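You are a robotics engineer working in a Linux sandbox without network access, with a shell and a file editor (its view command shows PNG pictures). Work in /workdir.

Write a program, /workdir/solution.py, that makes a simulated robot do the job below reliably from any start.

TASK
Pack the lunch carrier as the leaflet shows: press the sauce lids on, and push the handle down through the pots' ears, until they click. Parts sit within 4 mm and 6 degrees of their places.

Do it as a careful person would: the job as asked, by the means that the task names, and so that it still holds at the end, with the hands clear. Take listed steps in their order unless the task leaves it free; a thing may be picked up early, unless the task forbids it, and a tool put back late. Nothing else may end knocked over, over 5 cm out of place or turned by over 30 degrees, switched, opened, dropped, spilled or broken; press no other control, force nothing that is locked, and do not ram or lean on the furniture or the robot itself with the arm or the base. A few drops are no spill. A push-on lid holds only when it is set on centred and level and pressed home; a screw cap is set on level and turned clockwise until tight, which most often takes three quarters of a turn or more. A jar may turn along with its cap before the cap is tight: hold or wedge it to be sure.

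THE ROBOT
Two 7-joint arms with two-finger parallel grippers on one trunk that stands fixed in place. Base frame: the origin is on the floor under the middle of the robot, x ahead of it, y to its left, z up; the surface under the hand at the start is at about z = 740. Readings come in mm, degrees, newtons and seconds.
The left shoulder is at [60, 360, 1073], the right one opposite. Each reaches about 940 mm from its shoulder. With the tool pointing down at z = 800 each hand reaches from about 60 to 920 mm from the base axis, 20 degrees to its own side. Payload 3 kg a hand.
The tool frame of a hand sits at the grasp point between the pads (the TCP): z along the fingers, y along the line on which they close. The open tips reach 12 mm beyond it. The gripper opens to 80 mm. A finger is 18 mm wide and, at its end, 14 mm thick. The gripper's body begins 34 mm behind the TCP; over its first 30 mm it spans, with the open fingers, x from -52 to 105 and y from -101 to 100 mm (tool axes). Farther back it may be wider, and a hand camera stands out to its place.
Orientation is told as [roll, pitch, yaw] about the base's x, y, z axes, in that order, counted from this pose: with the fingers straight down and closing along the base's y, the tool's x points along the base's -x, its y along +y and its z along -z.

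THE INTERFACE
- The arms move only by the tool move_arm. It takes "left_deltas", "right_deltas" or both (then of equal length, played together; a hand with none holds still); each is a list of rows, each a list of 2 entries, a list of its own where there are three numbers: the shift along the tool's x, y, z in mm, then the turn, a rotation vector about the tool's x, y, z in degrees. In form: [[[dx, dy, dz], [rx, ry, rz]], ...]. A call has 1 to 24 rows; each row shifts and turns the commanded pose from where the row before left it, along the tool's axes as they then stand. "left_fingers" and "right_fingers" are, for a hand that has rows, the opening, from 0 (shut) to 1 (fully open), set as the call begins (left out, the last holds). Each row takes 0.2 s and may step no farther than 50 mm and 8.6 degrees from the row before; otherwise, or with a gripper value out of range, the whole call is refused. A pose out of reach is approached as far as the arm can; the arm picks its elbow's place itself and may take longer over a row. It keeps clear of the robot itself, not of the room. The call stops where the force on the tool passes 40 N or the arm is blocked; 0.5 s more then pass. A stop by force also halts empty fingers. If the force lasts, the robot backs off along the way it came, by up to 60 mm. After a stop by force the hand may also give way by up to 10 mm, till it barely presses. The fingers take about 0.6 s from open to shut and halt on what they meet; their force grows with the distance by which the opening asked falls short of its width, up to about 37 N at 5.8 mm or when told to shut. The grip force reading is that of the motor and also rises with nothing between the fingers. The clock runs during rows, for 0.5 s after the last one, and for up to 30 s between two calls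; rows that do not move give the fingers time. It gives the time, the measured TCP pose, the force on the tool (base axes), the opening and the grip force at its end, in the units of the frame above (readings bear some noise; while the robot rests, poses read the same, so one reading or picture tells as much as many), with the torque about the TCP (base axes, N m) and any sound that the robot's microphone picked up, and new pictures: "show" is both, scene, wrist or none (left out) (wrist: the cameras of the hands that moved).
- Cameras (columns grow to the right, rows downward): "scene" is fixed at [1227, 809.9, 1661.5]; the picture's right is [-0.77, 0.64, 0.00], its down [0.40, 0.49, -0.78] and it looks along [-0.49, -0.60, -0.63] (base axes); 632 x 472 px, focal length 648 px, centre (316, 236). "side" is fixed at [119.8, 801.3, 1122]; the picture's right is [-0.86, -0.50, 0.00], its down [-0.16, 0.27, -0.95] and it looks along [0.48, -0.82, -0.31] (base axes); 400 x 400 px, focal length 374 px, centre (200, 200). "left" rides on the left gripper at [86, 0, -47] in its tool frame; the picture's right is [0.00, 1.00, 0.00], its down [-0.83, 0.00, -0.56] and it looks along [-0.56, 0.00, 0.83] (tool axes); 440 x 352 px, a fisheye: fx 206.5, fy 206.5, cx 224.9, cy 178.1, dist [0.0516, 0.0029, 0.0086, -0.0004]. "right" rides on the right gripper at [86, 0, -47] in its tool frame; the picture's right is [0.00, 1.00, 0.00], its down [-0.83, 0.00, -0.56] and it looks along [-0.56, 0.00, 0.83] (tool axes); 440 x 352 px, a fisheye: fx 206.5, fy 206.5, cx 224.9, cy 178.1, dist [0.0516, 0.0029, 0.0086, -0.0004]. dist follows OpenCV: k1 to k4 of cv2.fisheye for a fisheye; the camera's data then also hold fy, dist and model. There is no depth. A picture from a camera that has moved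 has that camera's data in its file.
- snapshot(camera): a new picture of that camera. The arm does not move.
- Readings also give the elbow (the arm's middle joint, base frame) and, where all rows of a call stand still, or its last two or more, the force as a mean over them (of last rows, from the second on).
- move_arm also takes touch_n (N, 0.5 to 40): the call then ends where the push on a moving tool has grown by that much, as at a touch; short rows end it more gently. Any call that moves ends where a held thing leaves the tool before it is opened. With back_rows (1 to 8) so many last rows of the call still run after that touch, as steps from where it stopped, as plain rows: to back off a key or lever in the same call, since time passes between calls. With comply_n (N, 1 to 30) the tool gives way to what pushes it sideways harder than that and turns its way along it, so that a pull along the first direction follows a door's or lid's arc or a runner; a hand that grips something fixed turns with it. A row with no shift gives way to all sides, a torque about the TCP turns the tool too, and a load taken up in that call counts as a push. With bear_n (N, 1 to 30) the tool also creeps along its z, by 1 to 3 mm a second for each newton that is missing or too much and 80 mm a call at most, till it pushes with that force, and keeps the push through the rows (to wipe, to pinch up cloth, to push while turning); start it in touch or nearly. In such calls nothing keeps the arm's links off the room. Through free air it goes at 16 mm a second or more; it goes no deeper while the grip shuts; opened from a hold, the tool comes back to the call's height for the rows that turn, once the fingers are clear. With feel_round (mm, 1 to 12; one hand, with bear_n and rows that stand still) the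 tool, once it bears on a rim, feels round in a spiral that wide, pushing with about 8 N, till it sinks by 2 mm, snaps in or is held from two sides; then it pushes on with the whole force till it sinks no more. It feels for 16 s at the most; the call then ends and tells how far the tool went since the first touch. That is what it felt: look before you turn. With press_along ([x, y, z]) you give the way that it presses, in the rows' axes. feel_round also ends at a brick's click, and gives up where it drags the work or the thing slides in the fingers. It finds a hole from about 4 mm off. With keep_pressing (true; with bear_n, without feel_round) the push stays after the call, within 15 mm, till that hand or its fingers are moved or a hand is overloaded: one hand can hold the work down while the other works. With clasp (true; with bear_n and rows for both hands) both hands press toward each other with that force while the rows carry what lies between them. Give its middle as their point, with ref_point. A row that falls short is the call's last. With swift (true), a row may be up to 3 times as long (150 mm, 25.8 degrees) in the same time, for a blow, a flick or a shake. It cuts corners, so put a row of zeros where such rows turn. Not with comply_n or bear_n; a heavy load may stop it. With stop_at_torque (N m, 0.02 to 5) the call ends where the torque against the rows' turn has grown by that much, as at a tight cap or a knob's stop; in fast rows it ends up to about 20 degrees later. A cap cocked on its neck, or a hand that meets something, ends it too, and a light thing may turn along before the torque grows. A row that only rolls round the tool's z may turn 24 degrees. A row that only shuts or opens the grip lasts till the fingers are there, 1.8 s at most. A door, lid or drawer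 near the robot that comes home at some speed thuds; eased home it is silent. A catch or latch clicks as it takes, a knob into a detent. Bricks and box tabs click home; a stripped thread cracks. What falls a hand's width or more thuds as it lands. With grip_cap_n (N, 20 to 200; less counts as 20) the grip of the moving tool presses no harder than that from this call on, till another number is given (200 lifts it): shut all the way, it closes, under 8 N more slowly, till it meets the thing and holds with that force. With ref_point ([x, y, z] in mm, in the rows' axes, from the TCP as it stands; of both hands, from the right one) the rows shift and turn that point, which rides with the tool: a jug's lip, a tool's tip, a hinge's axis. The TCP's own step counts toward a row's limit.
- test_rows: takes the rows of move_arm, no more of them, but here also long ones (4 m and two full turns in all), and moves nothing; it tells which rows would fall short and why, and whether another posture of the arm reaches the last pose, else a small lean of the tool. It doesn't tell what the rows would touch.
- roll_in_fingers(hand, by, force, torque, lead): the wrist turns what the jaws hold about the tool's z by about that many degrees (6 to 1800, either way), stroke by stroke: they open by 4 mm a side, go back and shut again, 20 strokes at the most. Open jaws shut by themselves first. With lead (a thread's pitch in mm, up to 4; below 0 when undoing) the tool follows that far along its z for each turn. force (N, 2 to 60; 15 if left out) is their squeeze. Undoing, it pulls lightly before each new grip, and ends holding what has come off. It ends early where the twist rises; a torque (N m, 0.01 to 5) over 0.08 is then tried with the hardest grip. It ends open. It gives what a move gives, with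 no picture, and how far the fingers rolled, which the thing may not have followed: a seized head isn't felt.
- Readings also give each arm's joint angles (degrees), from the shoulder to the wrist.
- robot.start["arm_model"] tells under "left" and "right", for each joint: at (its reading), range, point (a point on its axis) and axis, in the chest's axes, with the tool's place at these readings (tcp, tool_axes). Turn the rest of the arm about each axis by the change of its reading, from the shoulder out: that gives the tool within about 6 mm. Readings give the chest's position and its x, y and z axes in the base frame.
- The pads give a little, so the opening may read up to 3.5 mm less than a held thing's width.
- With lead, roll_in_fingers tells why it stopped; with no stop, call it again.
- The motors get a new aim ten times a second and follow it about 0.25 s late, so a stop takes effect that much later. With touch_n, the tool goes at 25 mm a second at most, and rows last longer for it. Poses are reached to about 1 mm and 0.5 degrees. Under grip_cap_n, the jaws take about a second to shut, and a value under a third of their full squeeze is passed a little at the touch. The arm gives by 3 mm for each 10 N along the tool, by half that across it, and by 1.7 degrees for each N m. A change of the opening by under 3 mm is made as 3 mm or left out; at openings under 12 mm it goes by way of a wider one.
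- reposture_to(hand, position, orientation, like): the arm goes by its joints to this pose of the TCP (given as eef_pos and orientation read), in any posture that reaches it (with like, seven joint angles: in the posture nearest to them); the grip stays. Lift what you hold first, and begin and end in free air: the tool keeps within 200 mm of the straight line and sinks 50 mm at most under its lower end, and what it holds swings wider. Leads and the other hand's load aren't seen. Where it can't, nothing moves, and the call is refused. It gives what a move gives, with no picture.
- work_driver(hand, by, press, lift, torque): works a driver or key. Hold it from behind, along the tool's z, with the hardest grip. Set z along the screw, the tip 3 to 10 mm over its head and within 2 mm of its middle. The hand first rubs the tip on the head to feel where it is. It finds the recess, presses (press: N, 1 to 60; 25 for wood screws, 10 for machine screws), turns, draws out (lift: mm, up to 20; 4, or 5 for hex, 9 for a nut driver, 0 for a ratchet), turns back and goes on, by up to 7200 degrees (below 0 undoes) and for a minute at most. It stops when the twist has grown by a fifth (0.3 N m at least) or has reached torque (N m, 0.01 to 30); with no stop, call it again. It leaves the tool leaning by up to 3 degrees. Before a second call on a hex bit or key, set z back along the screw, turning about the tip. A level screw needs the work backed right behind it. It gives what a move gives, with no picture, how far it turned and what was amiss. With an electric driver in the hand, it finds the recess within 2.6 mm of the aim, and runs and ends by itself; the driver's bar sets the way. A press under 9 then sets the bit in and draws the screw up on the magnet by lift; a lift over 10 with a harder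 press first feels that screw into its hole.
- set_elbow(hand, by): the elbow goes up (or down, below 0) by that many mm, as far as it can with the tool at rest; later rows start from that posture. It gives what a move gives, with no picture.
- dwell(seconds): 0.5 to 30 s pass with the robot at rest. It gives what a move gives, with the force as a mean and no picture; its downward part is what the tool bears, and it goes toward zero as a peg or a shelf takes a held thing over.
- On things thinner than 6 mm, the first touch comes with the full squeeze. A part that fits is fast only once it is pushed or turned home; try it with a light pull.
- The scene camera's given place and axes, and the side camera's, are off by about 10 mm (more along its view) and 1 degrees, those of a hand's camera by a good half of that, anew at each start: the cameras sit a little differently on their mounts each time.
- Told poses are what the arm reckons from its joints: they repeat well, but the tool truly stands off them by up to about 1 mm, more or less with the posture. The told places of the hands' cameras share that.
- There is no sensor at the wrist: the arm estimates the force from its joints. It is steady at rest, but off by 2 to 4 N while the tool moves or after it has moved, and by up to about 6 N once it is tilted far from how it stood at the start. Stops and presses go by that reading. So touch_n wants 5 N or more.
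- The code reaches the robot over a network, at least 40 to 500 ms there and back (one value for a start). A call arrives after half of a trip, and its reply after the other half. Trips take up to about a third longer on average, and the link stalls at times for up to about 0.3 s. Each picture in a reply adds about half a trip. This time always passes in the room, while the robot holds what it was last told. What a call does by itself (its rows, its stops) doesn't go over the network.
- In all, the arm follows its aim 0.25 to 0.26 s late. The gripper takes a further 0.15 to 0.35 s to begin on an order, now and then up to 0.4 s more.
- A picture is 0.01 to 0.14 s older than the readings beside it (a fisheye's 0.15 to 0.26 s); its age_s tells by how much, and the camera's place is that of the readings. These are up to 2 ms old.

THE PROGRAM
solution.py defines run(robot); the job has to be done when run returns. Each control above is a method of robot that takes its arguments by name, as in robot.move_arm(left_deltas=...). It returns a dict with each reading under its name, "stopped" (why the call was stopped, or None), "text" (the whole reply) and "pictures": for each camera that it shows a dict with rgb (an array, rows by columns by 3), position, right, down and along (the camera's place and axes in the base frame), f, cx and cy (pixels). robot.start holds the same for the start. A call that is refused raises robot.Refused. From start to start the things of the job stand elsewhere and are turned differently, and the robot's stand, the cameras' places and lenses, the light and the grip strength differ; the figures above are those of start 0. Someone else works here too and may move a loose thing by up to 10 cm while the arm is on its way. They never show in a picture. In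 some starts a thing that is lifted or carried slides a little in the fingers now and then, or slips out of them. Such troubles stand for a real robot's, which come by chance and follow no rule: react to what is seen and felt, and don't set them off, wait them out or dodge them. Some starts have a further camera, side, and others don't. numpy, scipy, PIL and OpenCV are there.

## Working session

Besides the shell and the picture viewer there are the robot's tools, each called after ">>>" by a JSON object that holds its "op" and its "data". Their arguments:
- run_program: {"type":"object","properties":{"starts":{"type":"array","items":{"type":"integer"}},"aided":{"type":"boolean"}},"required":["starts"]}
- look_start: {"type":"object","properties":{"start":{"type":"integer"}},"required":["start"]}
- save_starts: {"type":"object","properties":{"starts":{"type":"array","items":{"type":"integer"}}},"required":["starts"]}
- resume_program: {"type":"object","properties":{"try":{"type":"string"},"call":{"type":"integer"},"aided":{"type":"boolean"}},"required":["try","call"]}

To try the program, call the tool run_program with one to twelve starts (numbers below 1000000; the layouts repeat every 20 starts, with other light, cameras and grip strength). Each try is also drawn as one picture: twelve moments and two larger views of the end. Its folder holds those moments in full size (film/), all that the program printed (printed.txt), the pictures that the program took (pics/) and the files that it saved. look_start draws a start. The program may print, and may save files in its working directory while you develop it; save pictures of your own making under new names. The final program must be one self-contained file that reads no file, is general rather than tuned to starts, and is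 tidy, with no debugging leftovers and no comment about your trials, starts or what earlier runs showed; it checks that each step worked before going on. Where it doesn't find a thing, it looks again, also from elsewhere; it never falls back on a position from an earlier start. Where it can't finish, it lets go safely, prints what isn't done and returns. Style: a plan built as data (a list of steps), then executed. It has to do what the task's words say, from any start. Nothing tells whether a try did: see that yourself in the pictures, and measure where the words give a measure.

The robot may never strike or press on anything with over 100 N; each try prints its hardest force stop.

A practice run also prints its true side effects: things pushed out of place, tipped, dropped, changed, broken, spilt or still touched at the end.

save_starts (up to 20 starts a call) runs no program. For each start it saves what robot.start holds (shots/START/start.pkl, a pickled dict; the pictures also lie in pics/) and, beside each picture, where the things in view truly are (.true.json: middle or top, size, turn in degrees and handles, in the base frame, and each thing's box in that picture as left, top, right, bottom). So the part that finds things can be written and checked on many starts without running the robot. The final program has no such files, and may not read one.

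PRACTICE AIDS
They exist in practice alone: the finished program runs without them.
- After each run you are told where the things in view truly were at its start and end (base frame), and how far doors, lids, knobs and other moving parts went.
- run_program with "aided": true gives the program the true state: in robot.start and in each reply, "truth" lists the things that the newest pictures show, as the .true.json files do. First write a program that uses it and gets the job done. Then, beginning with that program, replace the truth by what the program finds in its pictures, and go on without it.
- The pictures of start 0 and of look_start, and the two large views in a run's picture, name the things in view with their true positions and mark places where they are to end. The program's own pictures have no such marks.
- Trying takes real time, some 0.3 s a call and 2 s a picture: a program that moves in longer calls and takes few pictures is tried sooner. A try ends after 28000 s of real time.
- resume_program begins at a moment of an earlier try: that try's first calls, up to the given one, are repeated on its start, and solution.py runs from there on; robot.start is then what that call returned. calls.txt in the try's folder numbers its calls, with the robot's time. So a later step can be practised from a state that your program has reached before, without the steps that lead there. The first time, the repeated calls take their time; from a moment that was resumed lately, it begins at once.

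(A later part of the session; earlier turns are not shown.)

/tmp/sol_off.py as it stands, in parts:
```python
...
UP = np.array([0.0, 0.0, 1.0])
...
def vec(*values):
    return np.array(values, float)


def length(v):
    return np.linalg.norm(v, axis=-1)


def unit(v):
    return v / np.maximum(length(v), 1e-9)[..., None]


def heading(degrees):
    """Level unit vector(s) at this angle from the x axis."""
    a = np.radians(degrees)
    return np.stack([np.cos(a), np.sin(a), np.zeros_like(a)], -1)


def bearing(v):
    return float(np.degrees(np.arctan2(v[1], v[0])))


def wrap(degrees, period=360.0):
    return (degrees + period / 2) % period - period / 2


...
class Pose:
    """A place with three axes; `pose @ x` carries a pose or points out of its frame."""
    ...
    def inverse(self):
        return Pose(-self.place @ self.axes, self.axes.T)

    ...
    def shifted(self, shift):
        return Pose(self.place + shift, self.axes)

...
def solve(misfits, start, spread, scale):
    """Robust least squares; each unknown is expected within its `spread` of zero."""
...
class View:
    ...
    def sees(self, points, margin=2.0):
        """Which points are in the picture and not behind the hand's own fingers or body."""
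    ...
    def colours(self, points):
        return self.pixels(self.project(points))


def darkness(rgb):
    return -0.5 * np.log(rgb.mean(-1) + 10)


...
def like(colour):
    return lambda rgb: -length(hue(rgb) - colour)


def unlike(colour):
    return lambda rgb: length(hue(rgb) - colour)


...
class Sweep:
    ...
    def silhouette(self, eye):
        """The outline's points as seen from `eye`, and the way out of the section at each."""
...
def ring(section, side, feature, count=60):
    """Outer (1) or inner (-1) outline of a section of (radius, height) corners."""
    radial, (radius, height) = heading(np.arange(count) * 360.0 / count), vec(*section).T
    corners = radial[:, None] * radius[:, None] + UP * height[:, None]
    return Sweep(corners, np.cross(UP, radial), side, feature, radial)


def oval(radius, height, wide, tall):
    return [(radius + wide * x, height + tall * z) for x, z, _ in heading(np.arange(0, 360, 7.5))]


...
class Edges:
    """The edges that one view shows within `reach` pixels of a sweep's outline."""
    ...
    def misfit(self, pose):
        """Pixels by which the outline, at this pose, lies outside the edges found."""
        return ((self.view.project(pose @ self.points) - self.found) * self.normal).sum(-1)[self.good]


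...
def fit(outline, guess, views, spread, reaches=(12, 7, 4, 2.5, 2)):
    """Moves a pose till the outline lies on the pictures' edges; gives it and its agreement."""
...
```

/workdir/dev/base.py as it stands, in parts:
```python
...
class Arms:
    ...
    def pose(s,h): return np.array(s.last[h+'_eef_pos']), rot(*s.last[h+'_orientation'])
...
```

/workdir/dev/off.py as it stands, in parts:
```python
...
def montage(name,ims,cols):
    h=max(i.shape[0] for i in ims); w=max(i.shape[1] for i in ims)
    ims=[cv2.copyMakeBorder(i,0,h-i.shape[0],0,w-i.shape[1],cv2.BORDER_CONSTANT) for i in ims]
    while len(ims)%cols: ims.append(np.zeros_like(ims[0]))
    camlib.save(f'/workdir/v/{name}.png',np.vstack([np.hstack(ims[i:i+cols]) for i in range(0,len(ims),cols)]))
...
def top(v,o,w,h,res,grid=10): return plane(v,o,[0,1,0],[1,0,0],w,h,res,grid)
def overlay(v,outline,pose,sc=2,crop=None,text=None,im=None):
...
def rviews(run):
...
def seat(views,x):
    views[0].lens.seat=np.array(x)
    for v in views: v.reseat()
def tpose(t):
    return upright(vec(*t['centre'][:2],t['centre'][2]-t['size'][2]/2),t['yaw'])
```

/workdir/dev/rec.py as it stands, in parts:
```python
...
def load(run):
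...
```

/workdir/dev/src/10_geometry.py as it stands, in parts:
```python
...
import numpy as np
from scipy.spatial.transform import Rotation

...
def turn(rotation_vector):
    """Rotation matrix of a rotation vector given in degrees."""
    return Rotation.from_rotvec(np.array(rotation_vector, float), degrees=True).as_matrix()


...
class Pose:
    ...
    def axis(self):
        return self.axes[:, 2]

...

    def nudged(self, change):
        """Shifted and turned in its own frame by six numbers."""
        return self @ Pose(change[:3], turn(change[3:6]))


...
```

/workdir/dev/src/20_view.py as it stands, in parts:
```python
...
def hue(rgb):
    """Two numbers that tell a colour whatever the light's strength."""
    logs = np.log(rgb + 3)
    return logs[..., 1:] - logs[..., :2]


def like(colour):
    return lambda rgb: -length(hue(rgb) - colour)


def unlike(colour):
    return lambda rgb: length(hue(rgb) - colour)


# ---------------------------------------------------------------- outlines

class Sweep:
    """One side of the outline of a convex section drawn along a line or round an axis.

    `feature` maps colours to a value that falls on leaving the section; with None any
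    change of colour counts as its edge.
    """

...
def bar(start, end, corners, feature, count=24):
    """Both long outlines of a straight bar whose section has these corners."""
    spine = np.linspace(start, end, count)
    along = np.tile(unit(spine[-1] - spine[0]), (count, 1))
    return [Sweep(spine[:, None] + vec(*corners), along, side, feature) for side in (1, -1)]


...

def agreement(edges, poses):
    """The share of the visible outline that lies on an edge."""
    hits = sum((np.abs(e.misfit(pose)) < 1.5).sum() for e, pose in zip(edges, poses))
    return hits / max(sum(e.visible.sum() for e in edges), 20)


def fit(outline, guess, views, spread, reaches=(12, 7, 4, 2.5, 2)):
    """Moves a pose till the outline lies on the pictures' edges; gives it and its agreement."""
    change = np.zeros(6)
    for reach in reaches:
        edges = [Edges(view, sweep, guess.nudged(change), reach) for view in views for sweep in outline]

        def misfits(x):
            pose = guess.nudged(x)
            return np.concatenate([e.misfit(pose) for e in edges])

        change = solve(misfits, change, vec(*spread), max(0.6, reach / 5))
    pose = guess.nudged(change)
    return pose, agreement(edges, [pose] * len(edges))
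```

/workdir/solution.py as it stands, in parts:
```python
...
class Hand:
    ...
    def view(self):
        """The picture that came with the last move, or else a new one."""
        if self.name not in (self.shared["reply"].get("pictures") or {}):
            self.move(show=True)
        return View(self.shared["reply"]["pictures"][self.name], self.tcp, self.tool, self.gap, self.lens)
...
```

View /workdir/v/a.png

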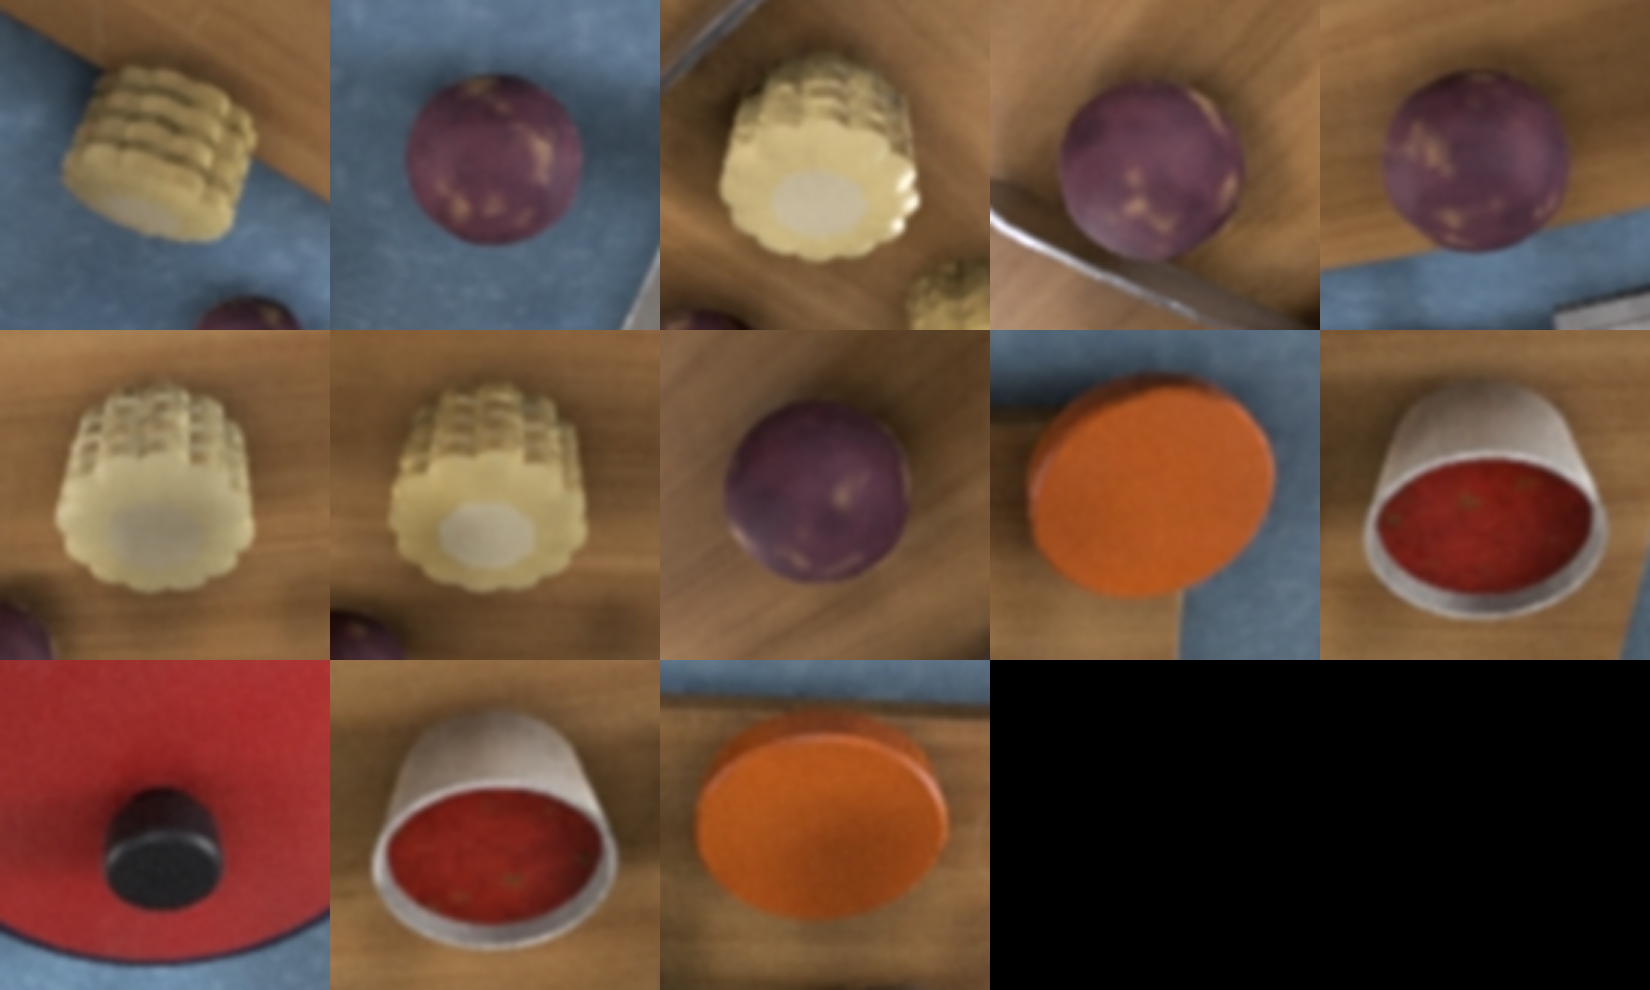

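```bash
cd /workdir/dev; cat > shp.py <<'E'
from off import *
S=pickle.load(open('seats.pkl','rb'))
H=dict(potato=vec(-.42,.16),corn=vec(-.12,-.3),sauce=vec(-1.1,-.14),orange=vec(-.62,-.5),red=vec(-1.07,-.04))
bright=lambda rgb:-darkness(rgb)
M={
 'boiled potato':(lambda p:[ring(oval(0,p[1],p[0],p[2]),1,like(H['potato']),36)],[19.2,16.5,16.5]),
 'corn cob slice':(lambda p:[ring([(p[0],p[1]),(p[0],p[2])],1,None,36)],[18.3,1,25.5]),
 'chilli sauce cup':(lambda p:[ring([(p[0],p[1]),(p[2],p[3])],1,None,36),ring([(p[4],p[5]),(p[6],p[7])],-1,unlike(H['sauce']),36)],[19,0,23,28,21,24,22,28]),
 'sauce cup lid':(lambda p:[ring([(p[0],p[1]),(p[0],p[2])],1,like(H['orange']),36)],[25.5,0,9]),
 'red carrier lid':(lambda p:[ring([(p[0],p[1])],1,like(H['red'])),ring([(p[2],p[3]),(p[4],p[5])],1,unlike(H['red']),24)],[62,10,12,12,12.5,31]),
}
D={n:[] for n in M}
for s in (21,22,28,33,35,37):
    T,VV=rviews(f'006_start{s}')
    for h in VV:
        seat(VV[h],S[s,h]); V=VV[h]
        for a,b in zip(V,V[1:]):
            if a.tag.startswith('A ') and b.tag.startswith('B '):
                c=np.array([float(x) for x in b.tag.split('[')[1].strip(' ]').split()])
                t=min(T,key=lambda t:length(vec(*t['centre'])-c)); D[t['name']].append((s,t,[a,b]))
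if __name__=='__main__':
  for n in sys.argv[1:] and [k for k in M if sys.argv[1] in k] or M:
    f,p=M[n]; p0=vec(*p); p=p0.copy(); L=[(s,tpose(t),V) for s,t,V in D[n] if not t['tilt']][:14]
    for it in range(3):
        P=[fit(f(p),g,V,[8,8,0,0,0,0]) for s,g,V in L]; ok=[a>.6 for _,a in P]
        E=[[(k,Edges(v,sw,q,2.5)) for v in V for k,sw in enumerate(f(p))] for (q,_),(s,g,V),o in zip(P,L,ok) if o]; Q=[q for (q,_),o in zip(P,ok) if o]
        def mis(x):
            O=f(p0+x[:len(p)]); out=[]
            for j,(es,q) in enumerate(zip(E,Q)):
                for k,e in es:
                    e.points=O[k].silhouette(q.inverse@e.view.camera.place)[0]; out.append(e.misfit(q.shifted(vec(*x[len(p)+2*j:][:2],0))))
            return np.concatenate(out)
        x=solve(mis,np.r_[p-p0,np.zeros(2*len(Q))],np.r_[np.full(len(p),1.),np.full(2*len(Q),3.)],.6); p=p0+x[:len(p)]
    err=np.array([q.place-g.place for (q,_),(s,g,V),o in zip(P,L,ok) if o])
    print(n,p,'res',np.median(abs(mis(x))).round(2),'agree',np.round([a for _,a in P],2),'err mean',err.mean(0)[:2],'sd',err.std(0)[:2])
E
time python3 shp.py
```

```text
boiled potato [19.26 15.82 18.02] res 0.23 agree [0.99 1.   1.   1.   1.   1.   1.   1.   0.99 1.   0.99 1.   0.99 0.97] err mean [-0.17 -0.44] sd [0.8  0.91]
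corn cob slice [18.55  3.58 23.8 ] res 0.43 agree [0.94 0.94 0.97 0.92 0.96 0.94 0.94 0.97 0.92 0.92 0.94 0.86 0.82 0.99] err mean [-0.17 -0.24] sd [0.8  0.97]
chilli sauce cup [19.9   1.36 23.13 28.81 20.96 23.74 21.38 28.52] res 0.23 agree [0.87 0.94 0.97 0.48 0.72 0.96 0.94 0.95 0.97] err mean [0.46 0.13] sd [0.67 0.79]
sauce cup lid [25.49  0.78  9.22] res 0.29 agree [0.93 0.76 0.97 0.93 0.86 0.88] err mean [ 0.32 -0.5 ] sd [0.76 1.25]
red carrier lid [60.95 10.22 11.38 11.35 11.73 30.92] res 0.17 agree [0.87 0.88 0.92 0.94 0.85] err mean [0.4  0.31] sd [1.03 0.81]
real	0m9.850s
user	0m9.659s
sys	0m0.392s
```

```bash
cd /workdir/dev; cat > shp2.py <<'E'
from shp import *
P={'boiled potato':[19.2,16.2,17.5],'corn cob slice':[18.55,3,24],'chilli sauce cup':[19.9,1,23.1,28.6,21,23.7,21.4,28.4],'sauce cup lid':[25.5,.7,9.2],'red carrier lid':[61,10.2,11.4,11.3,11.7,31]}
rng=np.random.default_rng(0)
for n in M:
    O=M[n][0](P[n]); out=[]
    for s,t,V in D[n]:
        c=vec(*t['centre']); h=t['size'][2]/2
        g=Pose(vec(*(c[:2]+rng.normal(0,2,2)),745))
        tl=0 if 'potato' in n else 15
        q,a=fit(O,g,V,[8,8,4,tl,tl,0],(12,9,7,5,4,2.5,2))
        e=q@vec(0,0,h)-c
        out.append(np.r_[e,q.tilt,t['tilt'],a])
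        if t['tilt'] and tl or a<.7 or abs(e).max()>3: print('  ',s,c,np.round(out[-1],1),bearing(q.axis).__round__())
    o=np.array(out); k=o[:,5]>.7
    print(n,len(o),'mean',o[k].mean(0),'sd',o[k].std(0)[:3],'flat tilt',np.round(np.percentile(o[k&(o[:,4]==0),3],[50,90,100]),1))
E
time python3 shp2.py
```

```text
boiled potato 24 mean [-0.18  0.19  0.24  0.   12.92  0.98] sd [0.9  1.04 0.51] flat tilt [0. 0. 0.]
   22 [ 763. -373.  759.] [-0.6 -1.6 -0.7 24.7 29.   1. ] -4
   35 [ 771. -336.  757.] [ 1.3  1.  -0.4 14.7 18.   1. ] -2
   35 [ 554. -279.  761.] [ 2.9  4.5 -6.5 32.6  0.   0.7] 79
   37 [ 777. -489.  757.] [-0.3  0.9 -0.3 13.6 17.   1. ] 4
corn cob slice 24 mean [ 0.32  0.18 -0.81  5.01  2.67  0.95] sd [0.88 1.33 1.3 ] flat tilt [ 1.5  3.7 32.6]
   21 [526. 342. 759.] [ 0.5  1.7 -0.2 15.2 15.   1. ] 90
   28 [559. 116. 762.] [ 3.1  0.  -0.1  1.8  0.   0.5] -124
   33 [564. 289. 759.] [ 0.9 -1.2 -0.4 18.1 17.   0.8] 91
   35 [566. 393. 758.] [ 1.8 -0.2 -0.7 14.7 15.   0.8] 90
chilli sauce cup 12 mean [ 0.65  0.07 -0.04  4.58  4.27  0.89] sd [0.8  0.9  0.47] flat tilt [0.2 0.4 0.5]
   21 [447. 331. 749.] [ 0.8  1.1  0.1 10.6 11.   1. ] 131
   21 [629. 331. 752.] [ 1.4  0.6 -1.1 16.6 17.   1. ] 93
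   22 [456. 371. 751.] [-0.1 -0.7 -0.9 13.7 14.   1. ] 124
   28 [477. 179. 749.] [ 2.   1.2 -0.7  9.5 10.   0.9] 92
   28 [484.  86. 752.] [ 2.9 -1.5  1.5 10.8  0.   0.6] -50
   35 [495. 396. 749.] [ 1.4 -0.1 -0.9 10.5 11.   0.9] 87
   35 [440. 262. 752.] [ 1.   0.2  0.5 13.8 18.   0.9] -172
sauce cup lid 12 mean [ 0.91  0.29  0.06 10.2   7.36  0.9 ] sd [0.81 1.4  0.96] flat tilt [11.6 12.5 12.5]
   33 [773. 209. 762.] [ 0.2 -1.7 -1.2  6.2  6.   0.9] 1
red carrier lid 6 mean [ 0.47  0.02 -0.38  1.25  1.    0.9 ] sd [0.88 1.03 0.55] flat tilt [0.1 0.5 0.7]
real	0m4.805s
user	0m4.556s
sys	0m0.443s
```

```bash
cd /workdir/dev; cat > shp3.py <<'E'
from shp import *
n='sauce cup lid'; ims=[]
for feat in (like(H['orange']),None,lambda c:-hue(c)[...,0]*2):
  O=[ring([(25.5,.7),(25.5,9.2)],1,feat,36)]; r=[]
  for s,t,V in D[n]:
    c=vec(*t['centre']); g=Pose(vec(*c[:2],745))
    q,a=fit(O,g,V,[8,8,4,15,15,0],(12,9,7,5,4,2.5,2)); r.append((round(q.tilt),t['tilt'],round(a,2)))
    if len(ims)<12 and not t['tilt']:
        ims+= [overlay(v,O,q,4,380,f'{s} {q.tilt:.0f}') for v in V]
  print(r)
montage('a',ims[:10],4)
E
python3 shp3.py
```

```text
[(11, 11, np.float64(1.0)), (17, 17, np.float64(1.0)), (14, 14, np.float64(0.97)), (1, 0, np.float64(0.92)), (10, 10, np.float64(0.9)), (11, 0, np.float64(0.64)), (1, 0, np.float64(0.97)), (12, 0, np.float64(0.81)), (10, 11, np.float64(0.92)), (14, 18, np.float64(0.9)), (12, 0, np.float64(0.72)), (12, 0, np.float64(0.82))]
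[(2, 11, np.float64(0.81)), (14, 17, np.float64(0.85)), (14, 14, np.float64(1.0)), (6, 0, np.float64(0.9)), (10, 10, np.float64(0.89)), (1, 0, np.float64(0.97)), (11, 0, np.float64(0.79)), (12, 0, np.float64(0.82)), (16, 11, np.float64(0.9)), (16, 18, np.float64(0.96)), (1, 0, np.float64(0.9)), (1, 0, np.float64(0.88))]
[(10, 11, np.float64(1.0)), (17, 17, np.float64(0.99)), (13, 14, np.float64(1.0)), (7, 0, np.float64(0.88)), (10, 10, np.float64(1.0)), (1, 0, np.float64(0.97)), (0, 0, np.float64(1.0)), (1, 0, np.float64(0.99)), (11, 11, np.float64(1.0)), (15, 18, np.float64(1.0)), (0, 0, np.float64(1.0)), (1, 0, np.float64(0.96))]
```

View /workdir/v/a.png

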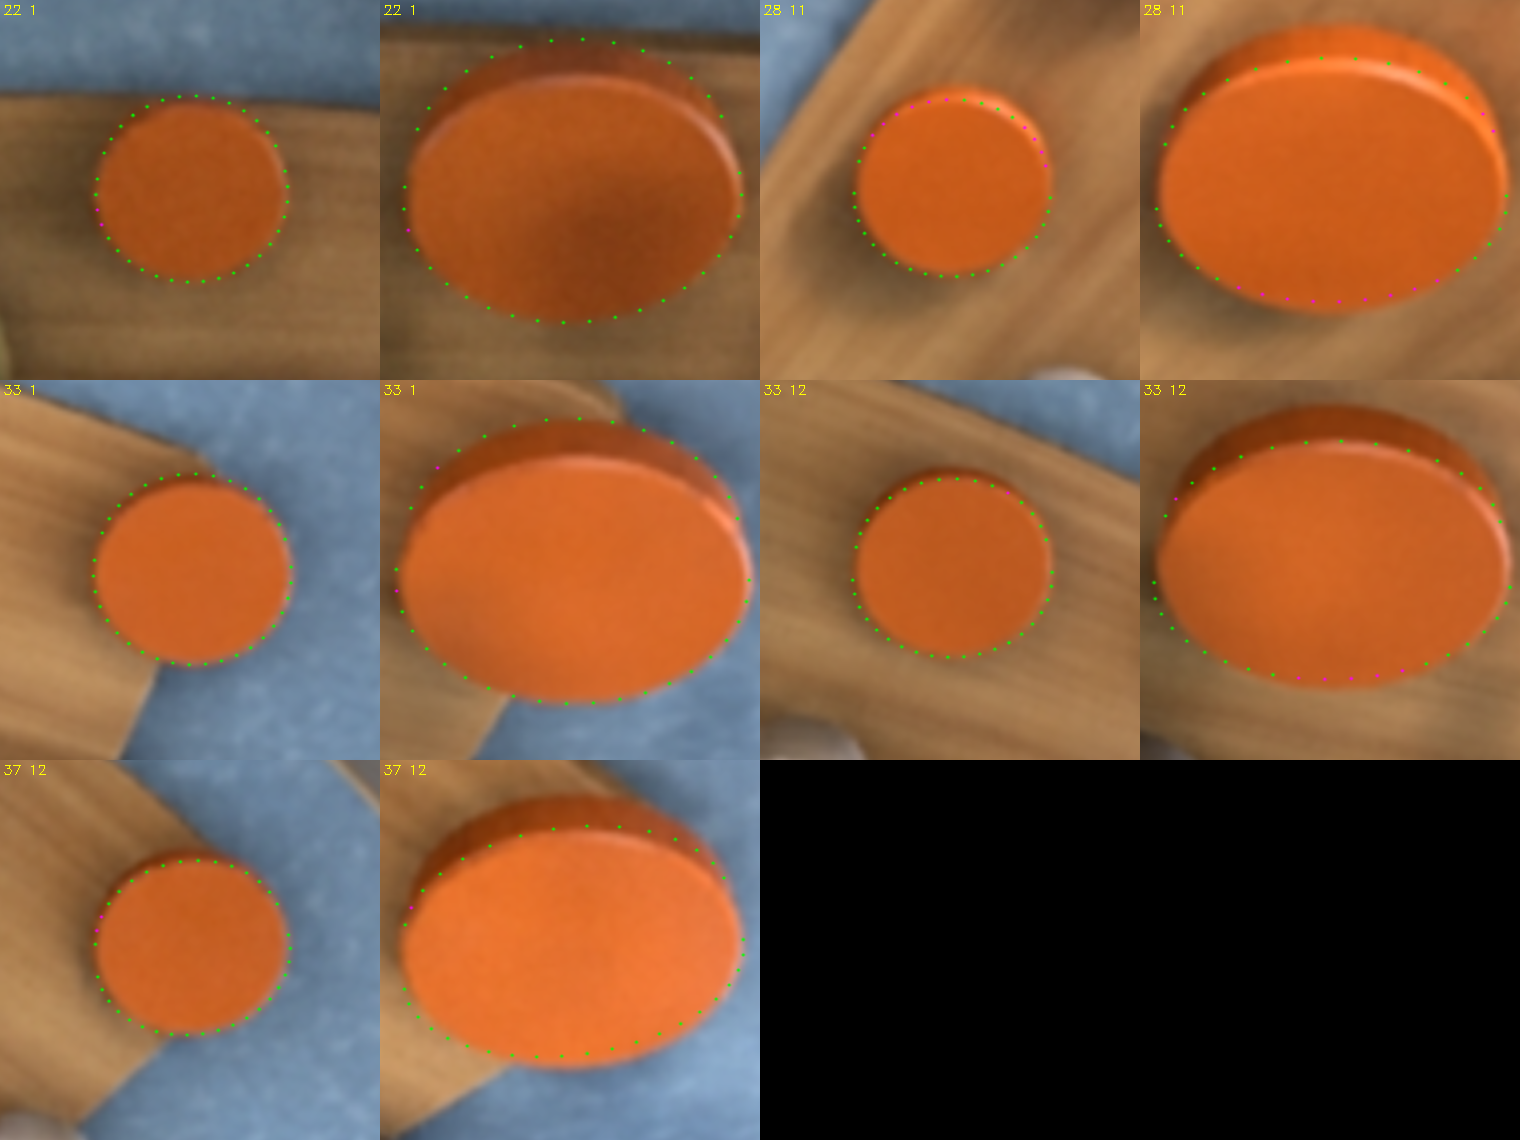

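```bash
cd /workdir/dev; cat > yaw1.py <<'E'
from off import *
S=pickle.load(open('seats.pkl','rb'))
RIM=[ring(oval(64.6,47.6,1.6,2.45),s,darkness) for s in (1,-1)]
def line(a,b,n):
    P=np.linspace(a,b,n); return P,np.tile(unit(np.cross(P[-1]-P[0],UP)),(n,1))
def cat(L): return tuple(np.concatenate(x) for x in zip(*L))
div=cat([line(heading(a)*10+UP*22,heading(a)*56+UP*22,12) for a in (0,90,180,270)])
r=heading(np.arange(0,360,15.)); rings=cat([(r*24.2+vec(x,0,12.5),r) for x in (30,-30)])
ears=cat([line((s*77.5,-9,46),(s*77.5,9,46),6) for s in (1,-1)]+[line((s*69,y,46),(s*76,y,46),3) for s in (1,-1) for y in (11.2,-11.2)])
def scan(marks,pose,views,yaws,w=2.6,mode=0):
    P,A=marks; R=Rotation.from_rotvec(UP*yaws[:,None],degrees=True).as_matrix()
    Q=np.stack([pose@np.einsum('yij,nj->yni',R,P+k*w*A) for k in (-1,0,1)]); tot=0; n=0
    for v in views:
        b=-darkness(v.colours(Q)); s=v.sees(Q[1])
        rid=b[1]-(b[0]+b[2])/2 if mode==0 else b[1]-np.maximum(b[0],b[2]) if mode==1 else abs(b[1]-(b[0]+b[2])/2)
        tot=tot+(np.clip(rid,-.1,.1)*s).sum(1); n=n+s.sum(1)
    return tot/np.maximum(n,1)
import collections
res=collections.defaultdict(list); ims=[]
for s in (21,22,28,33,35,37):
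    T,VV=rviews(f'006_start{s}')
    for h in VV:
        seat(VV[h],S[s,h])
        for t in T:
            if not t['name'].endswith('pot'): continue
            g=Pose(tpose(t).place)
            for mode,V in (('cal',[v for v in VV[h] if v.tag.startswith('cal')]),('one',[v for v in VV[h] if t['name'] in v.tag])):
                if not V: continue
                q,a=fit(RIM,g,V,[8,8,0,0,0,0]); Y=np.arange(-90,90,.5); q=Pose(q.place)
                if mode=='one' and s in (21,22): ims.append(top(V[0],q.place+UP*46,180,180,.4,0))
                for nm,m in (('in',rings if 'green' in t['name'] else div),('ears',ears)):
                  for md in (0,1,2):
                    sc=cv2.GaussianBlur(scan(m,q,V,Y,mode=md)[None],(0,0),1.5)[0]; per=90 if m is div else 180
                    res[mode,nm+('G' if m is rings else ''),md].append((wrap(Y[sc.argmax()]-t['yaw'],per),(sc.max()-np.median(sc))/sc.std()))
for k in sorted(res):
    a=np.array(res[k]); print(k,len(a),'err',np.percentile(abs(a[:,0]),[50,90,100]),'mean',np.median(a[:,0]),'snr',np.percentile(a[:,1],[0,50]))
montage('a',ims,3)
E
python3 yaw1.py
```

```text
('cal', 'ears', 0) 36 err [0.  0.5 0.5] mean 0.0 snr [5.48 6.29]
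('cal', 'ears', 1) 36 err [ 0.5 82.5 88. ] mean 0.0 snr [0.36 2.35]
('cal', 'ears', 2) 36 err [0.  0.5 1. ] mean 0.0 snr [4.33 4.66]
('cal', 'in', 0) 24 err [0.   0.35 0.5 ] mean 0.0 snr [4.04 4.27]
('cal', 'in', 1) 24 err [0.   0.35 0.5 ] mean 0.0 snr [2.27 3.5 ]
('cal', 'in', 2) 24 err [0.   0.35 0.5 ] mean 0.0 snr [3.26 3.54]
('cal', 'inG', 0) 12 err [0.   0.95 1.5 ] mean 0.0 snr [5.27 5.49]
('cal', 'inG', 1) 12 err [0.   0.95 1.  ] mean 0.0 snr [2.89 4.75]
('cal', 'inG', 2) 12 err [0.  0.5 1.5] mean 0.0 snr [3.71 3.79]
('one', 'ears', 0) 17 err [0.5 0.7 2. ] mean 0.0 snr [4.57 5.74]
('one', 'ears', 1) 17 err [37.5 87.  89. ] mean -0.5 snr [0.56 1.3 ]
('one', 'ears', 2) 17 err [0.5 1.5 2. ] mean 0.0 snr [4.12 4.63]
('one', 'in', 0) 12 err [0.  0.  0.5] mean 0.0 snr [4.2  4.42]
('one', 'in', 1) 12 err [0.  0.  0.5] mean 0.0 snr [2.51 3.91]
('one', 'in', 2) 12 err [0.   0.45 0.5 ] mean 0.0 snr [3.   3.37]
('one', 'inG', 0) 5 err [0.  0.8 1. ] mean 0.0 snr [5.   5.36]
('one', 'inG', 1) 5 err [0.  0.5 0.5] mean 0.0 snr [3.91 4.73]
('one', 'inG', 2) 5 err [0.  1.1 1.5] mean 0.0 snr [3.49 3.7 ]
```

View /workdir/v/a.png

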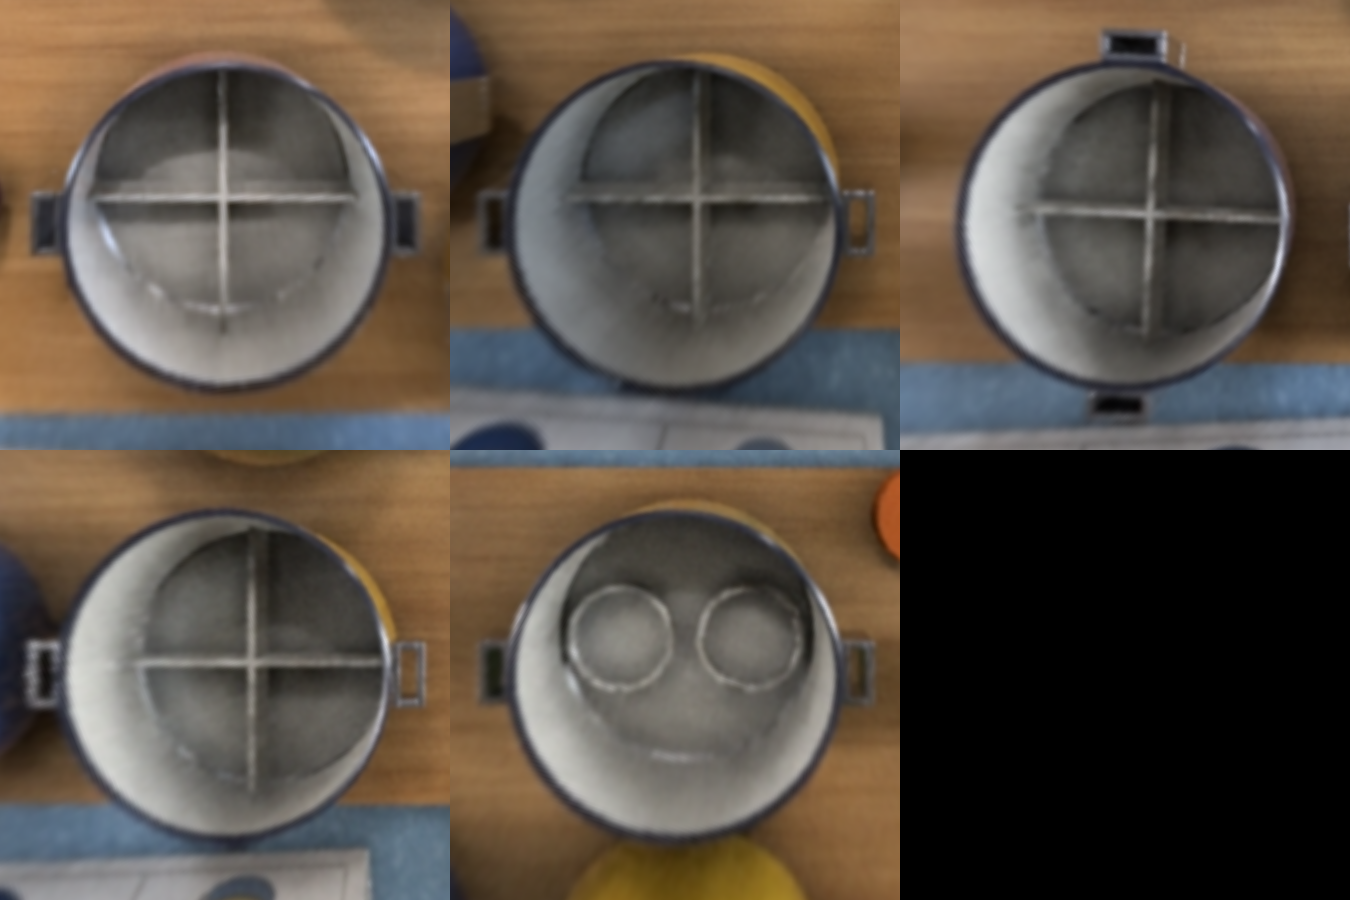

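```bash
cd /workdir/dev; python3 - <<'E'
s=open('src/20_view.py').read()
s=s.replace('''def like(colour):
    return lambda rgb: -length(hue(rgb) - colour)


def unlike(colour):
    return lambda rgb: length(hue(rgb) - colour)
''','''def like(colour):
    return lambda rgb: -length(hue(rgb) - colour)


def redness(low, high, sign=1):
    return lambda rgb: sign * 2 * np.clip(-hue(rgb)[..., 0], low, high)


def tint(colour, *tolerance):
    """A test of colours that gives 1 for this hue and 0 for others."""
    return lambda rgb: np.exp(-length((hue(rgb) - colour) / vec(*tolerance)) ** 4)


def black(rgb):
    return np.clip((62 - rgb.max(-1)) / 15, 0, 1)
''')
s=s.replace('''    """The share of the visible outline that lies on an edge."""
    hits = sum((np.abs(e.misfit(pose)) < 1.5).sum() for e, pose in zip(edges, poses))
    return hits / max(sum(e.visible.sum() for e in edges), 20)
''','''    """The share of the visible outline that lies on an edge."""
    hits = sum(np.exp(-(e.misfit(pose) / 1.5) ** 2).sum() for e in edges)
    return hits / max(sum(e.visible.sum() for e in edges), 20)
''').replace('def agreement(edges, poses):','def agreement(edges, pose):').replace('agreement(edges, [pose] * len(edges))','agreement(edges, pose)')
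s+='''

def ridge(start, end, count):
    """Points along a thin bright edge, each with the direction across it."""
    points = np.linspace(start, end, count)
    return np.stack([points, np.tile(unit(np.cross(points[-1] - points[0], UP)), (count, 1))], 1)


def fit_yaw(ridges, pose, views, within):
    """Turns a pose about its axis till its ridges lie on bright lines; gives it and their contrast."""
    yaws = np.arange(-within, within + 0.1, 0.25)
    across = np.stack([ridges[:, 0] + step * ridges[:, 1] for step in (-2.6, 0, 2.6)])
    points = pose @ np.einsum("yij,snj->syni", turn(UP * yaws[:, None]), across)
    contrast = np.zeros(len(yaws))
    for view in views:
        left, middle, right = darkness(view.colours(points))
        contrast += (np.clip((left + right) / 2 - middle, -0.1, 0.1) * view.sees(points[1])).mean(1)
    contrast = gaussian_filter1d(contrast / len(views), 3)
    return pose.turned(yaws[contrast.argmax()]), contrast.max()
'''
open('src/20_view.py','w').write(s)
s=open('src/10_geometry.py').read()
s=s.replace('from scipy.spatial','from scipy.ndimage import gaussian_filter1d\nfrom scipy.spatial')
s=s.replace('''    def nudged(self''','''    def turned(self, degrees):
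        """Turned about its own axis."""
        return Pose(self.place, self.axes @ turn(UP * degrees))

    def nudged(self''')
open('src/10_geometry.py','w').write(s)
E
cat > hd1.py <<'E'
from off import *
S=pickle.load(open('seats.pkl','rb'))
def handle(p):
    strip=[(x,y,0) for x in (-p[1],p[1]) for y in (-p[2],p[2])]
    O=[]
    for s in (1,-1): O+=bar(vec(s*p[0],0,-8),vec(s*p[0],0,-155),strip,None,20)
    O+=bar(vec(-36,0,p[4]),vec(36,0,p[4]),[(0,p[3]*y,p[5]*z) for y,z,_ in heading(np.arange(0,360,15))],darkness,12)
    return O
FLAT=np.array([[0,0,1.],[1,0,0],[0,1,0]])
p0=vec(72.25,1.5,8,8,0,8); ims=[]
if __name__=='__main__':
  for s in (21,22,28,33,35,37):
    T,VV=rviews(f'006_start{s}'); V=VV['right']; seat(V,S[s,'right'])
    y0=[t for t in T if 'yellow' in t['name']][0]['centre'][1]-175
    g=Pose((683,y0-339,756),FLAT); O=handle(p0)
    for nm,W in (('survey',[v for v in V if v.tag=='survey']),('h1',[v for v in V if v.tag=='handle'][:1]),('h2',[v for v in V if v.tag=='handle'])):
        g,a=fit(O,g,W,[10,0,10,0,3,0]); print(s,nm,g.place-vec(0,y0,0),round(bearing(g.axis),1),round(a,2))
    if s in(21,22,28): ims+=[overlay(v,O,g,2) for v in W]
  montage('a',ims,2)
E
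python3 hd1.py
```

```text
21 survey [ 681.17 -334.89  756.  ] -0.2 0.47
21 h1 [ 676.26 -335.17  756.  ] 0.9 0.55
21 h2 [ 675.9  -334.19  756.  ] -0.1 0.58
22 survey [ 679.07 -333.94  756.  ] 0.9 0.45
22 h1 [ 674.95 -333.58  756.  ] -0.6 0.48
22 h2 [ 674.95 -336.57  756.  ] -1.8 0.48
28 survey [ 682.46 -333.93  756.  ] 0.1 0.43
28 h1 [ 682.22 -334.98  756.  ] -1.4 0.47
28 h2 [ 681.78 -334.48  756.  ] 0.3 0.58
33 survey [ 678.2  -336.88  756.  ] -0.2 0.58
33 h1 [ 677.59 -340.53  756.  ] -0.1 0.53
33 h2 [ 677.65 -335.09  756.  ] 1.9 0.48
35 survey [ 678.89 -335.9   756.  ] -1.0 0.46
35 h1 [ 679.57 -336.35  756.  ] -2.5 0.48
35 h2 [ 678.31 -334.12  756.  ] -0.0 0.53
37 survey [ 682.78 -329.89  756.  ] 2.2 0.5
37 h1 [ 681.5  -330.48  756.  ] 0.3 0.52
37 h2 [ 681.17 -334.68  756.  ] 0.3 0.58
```

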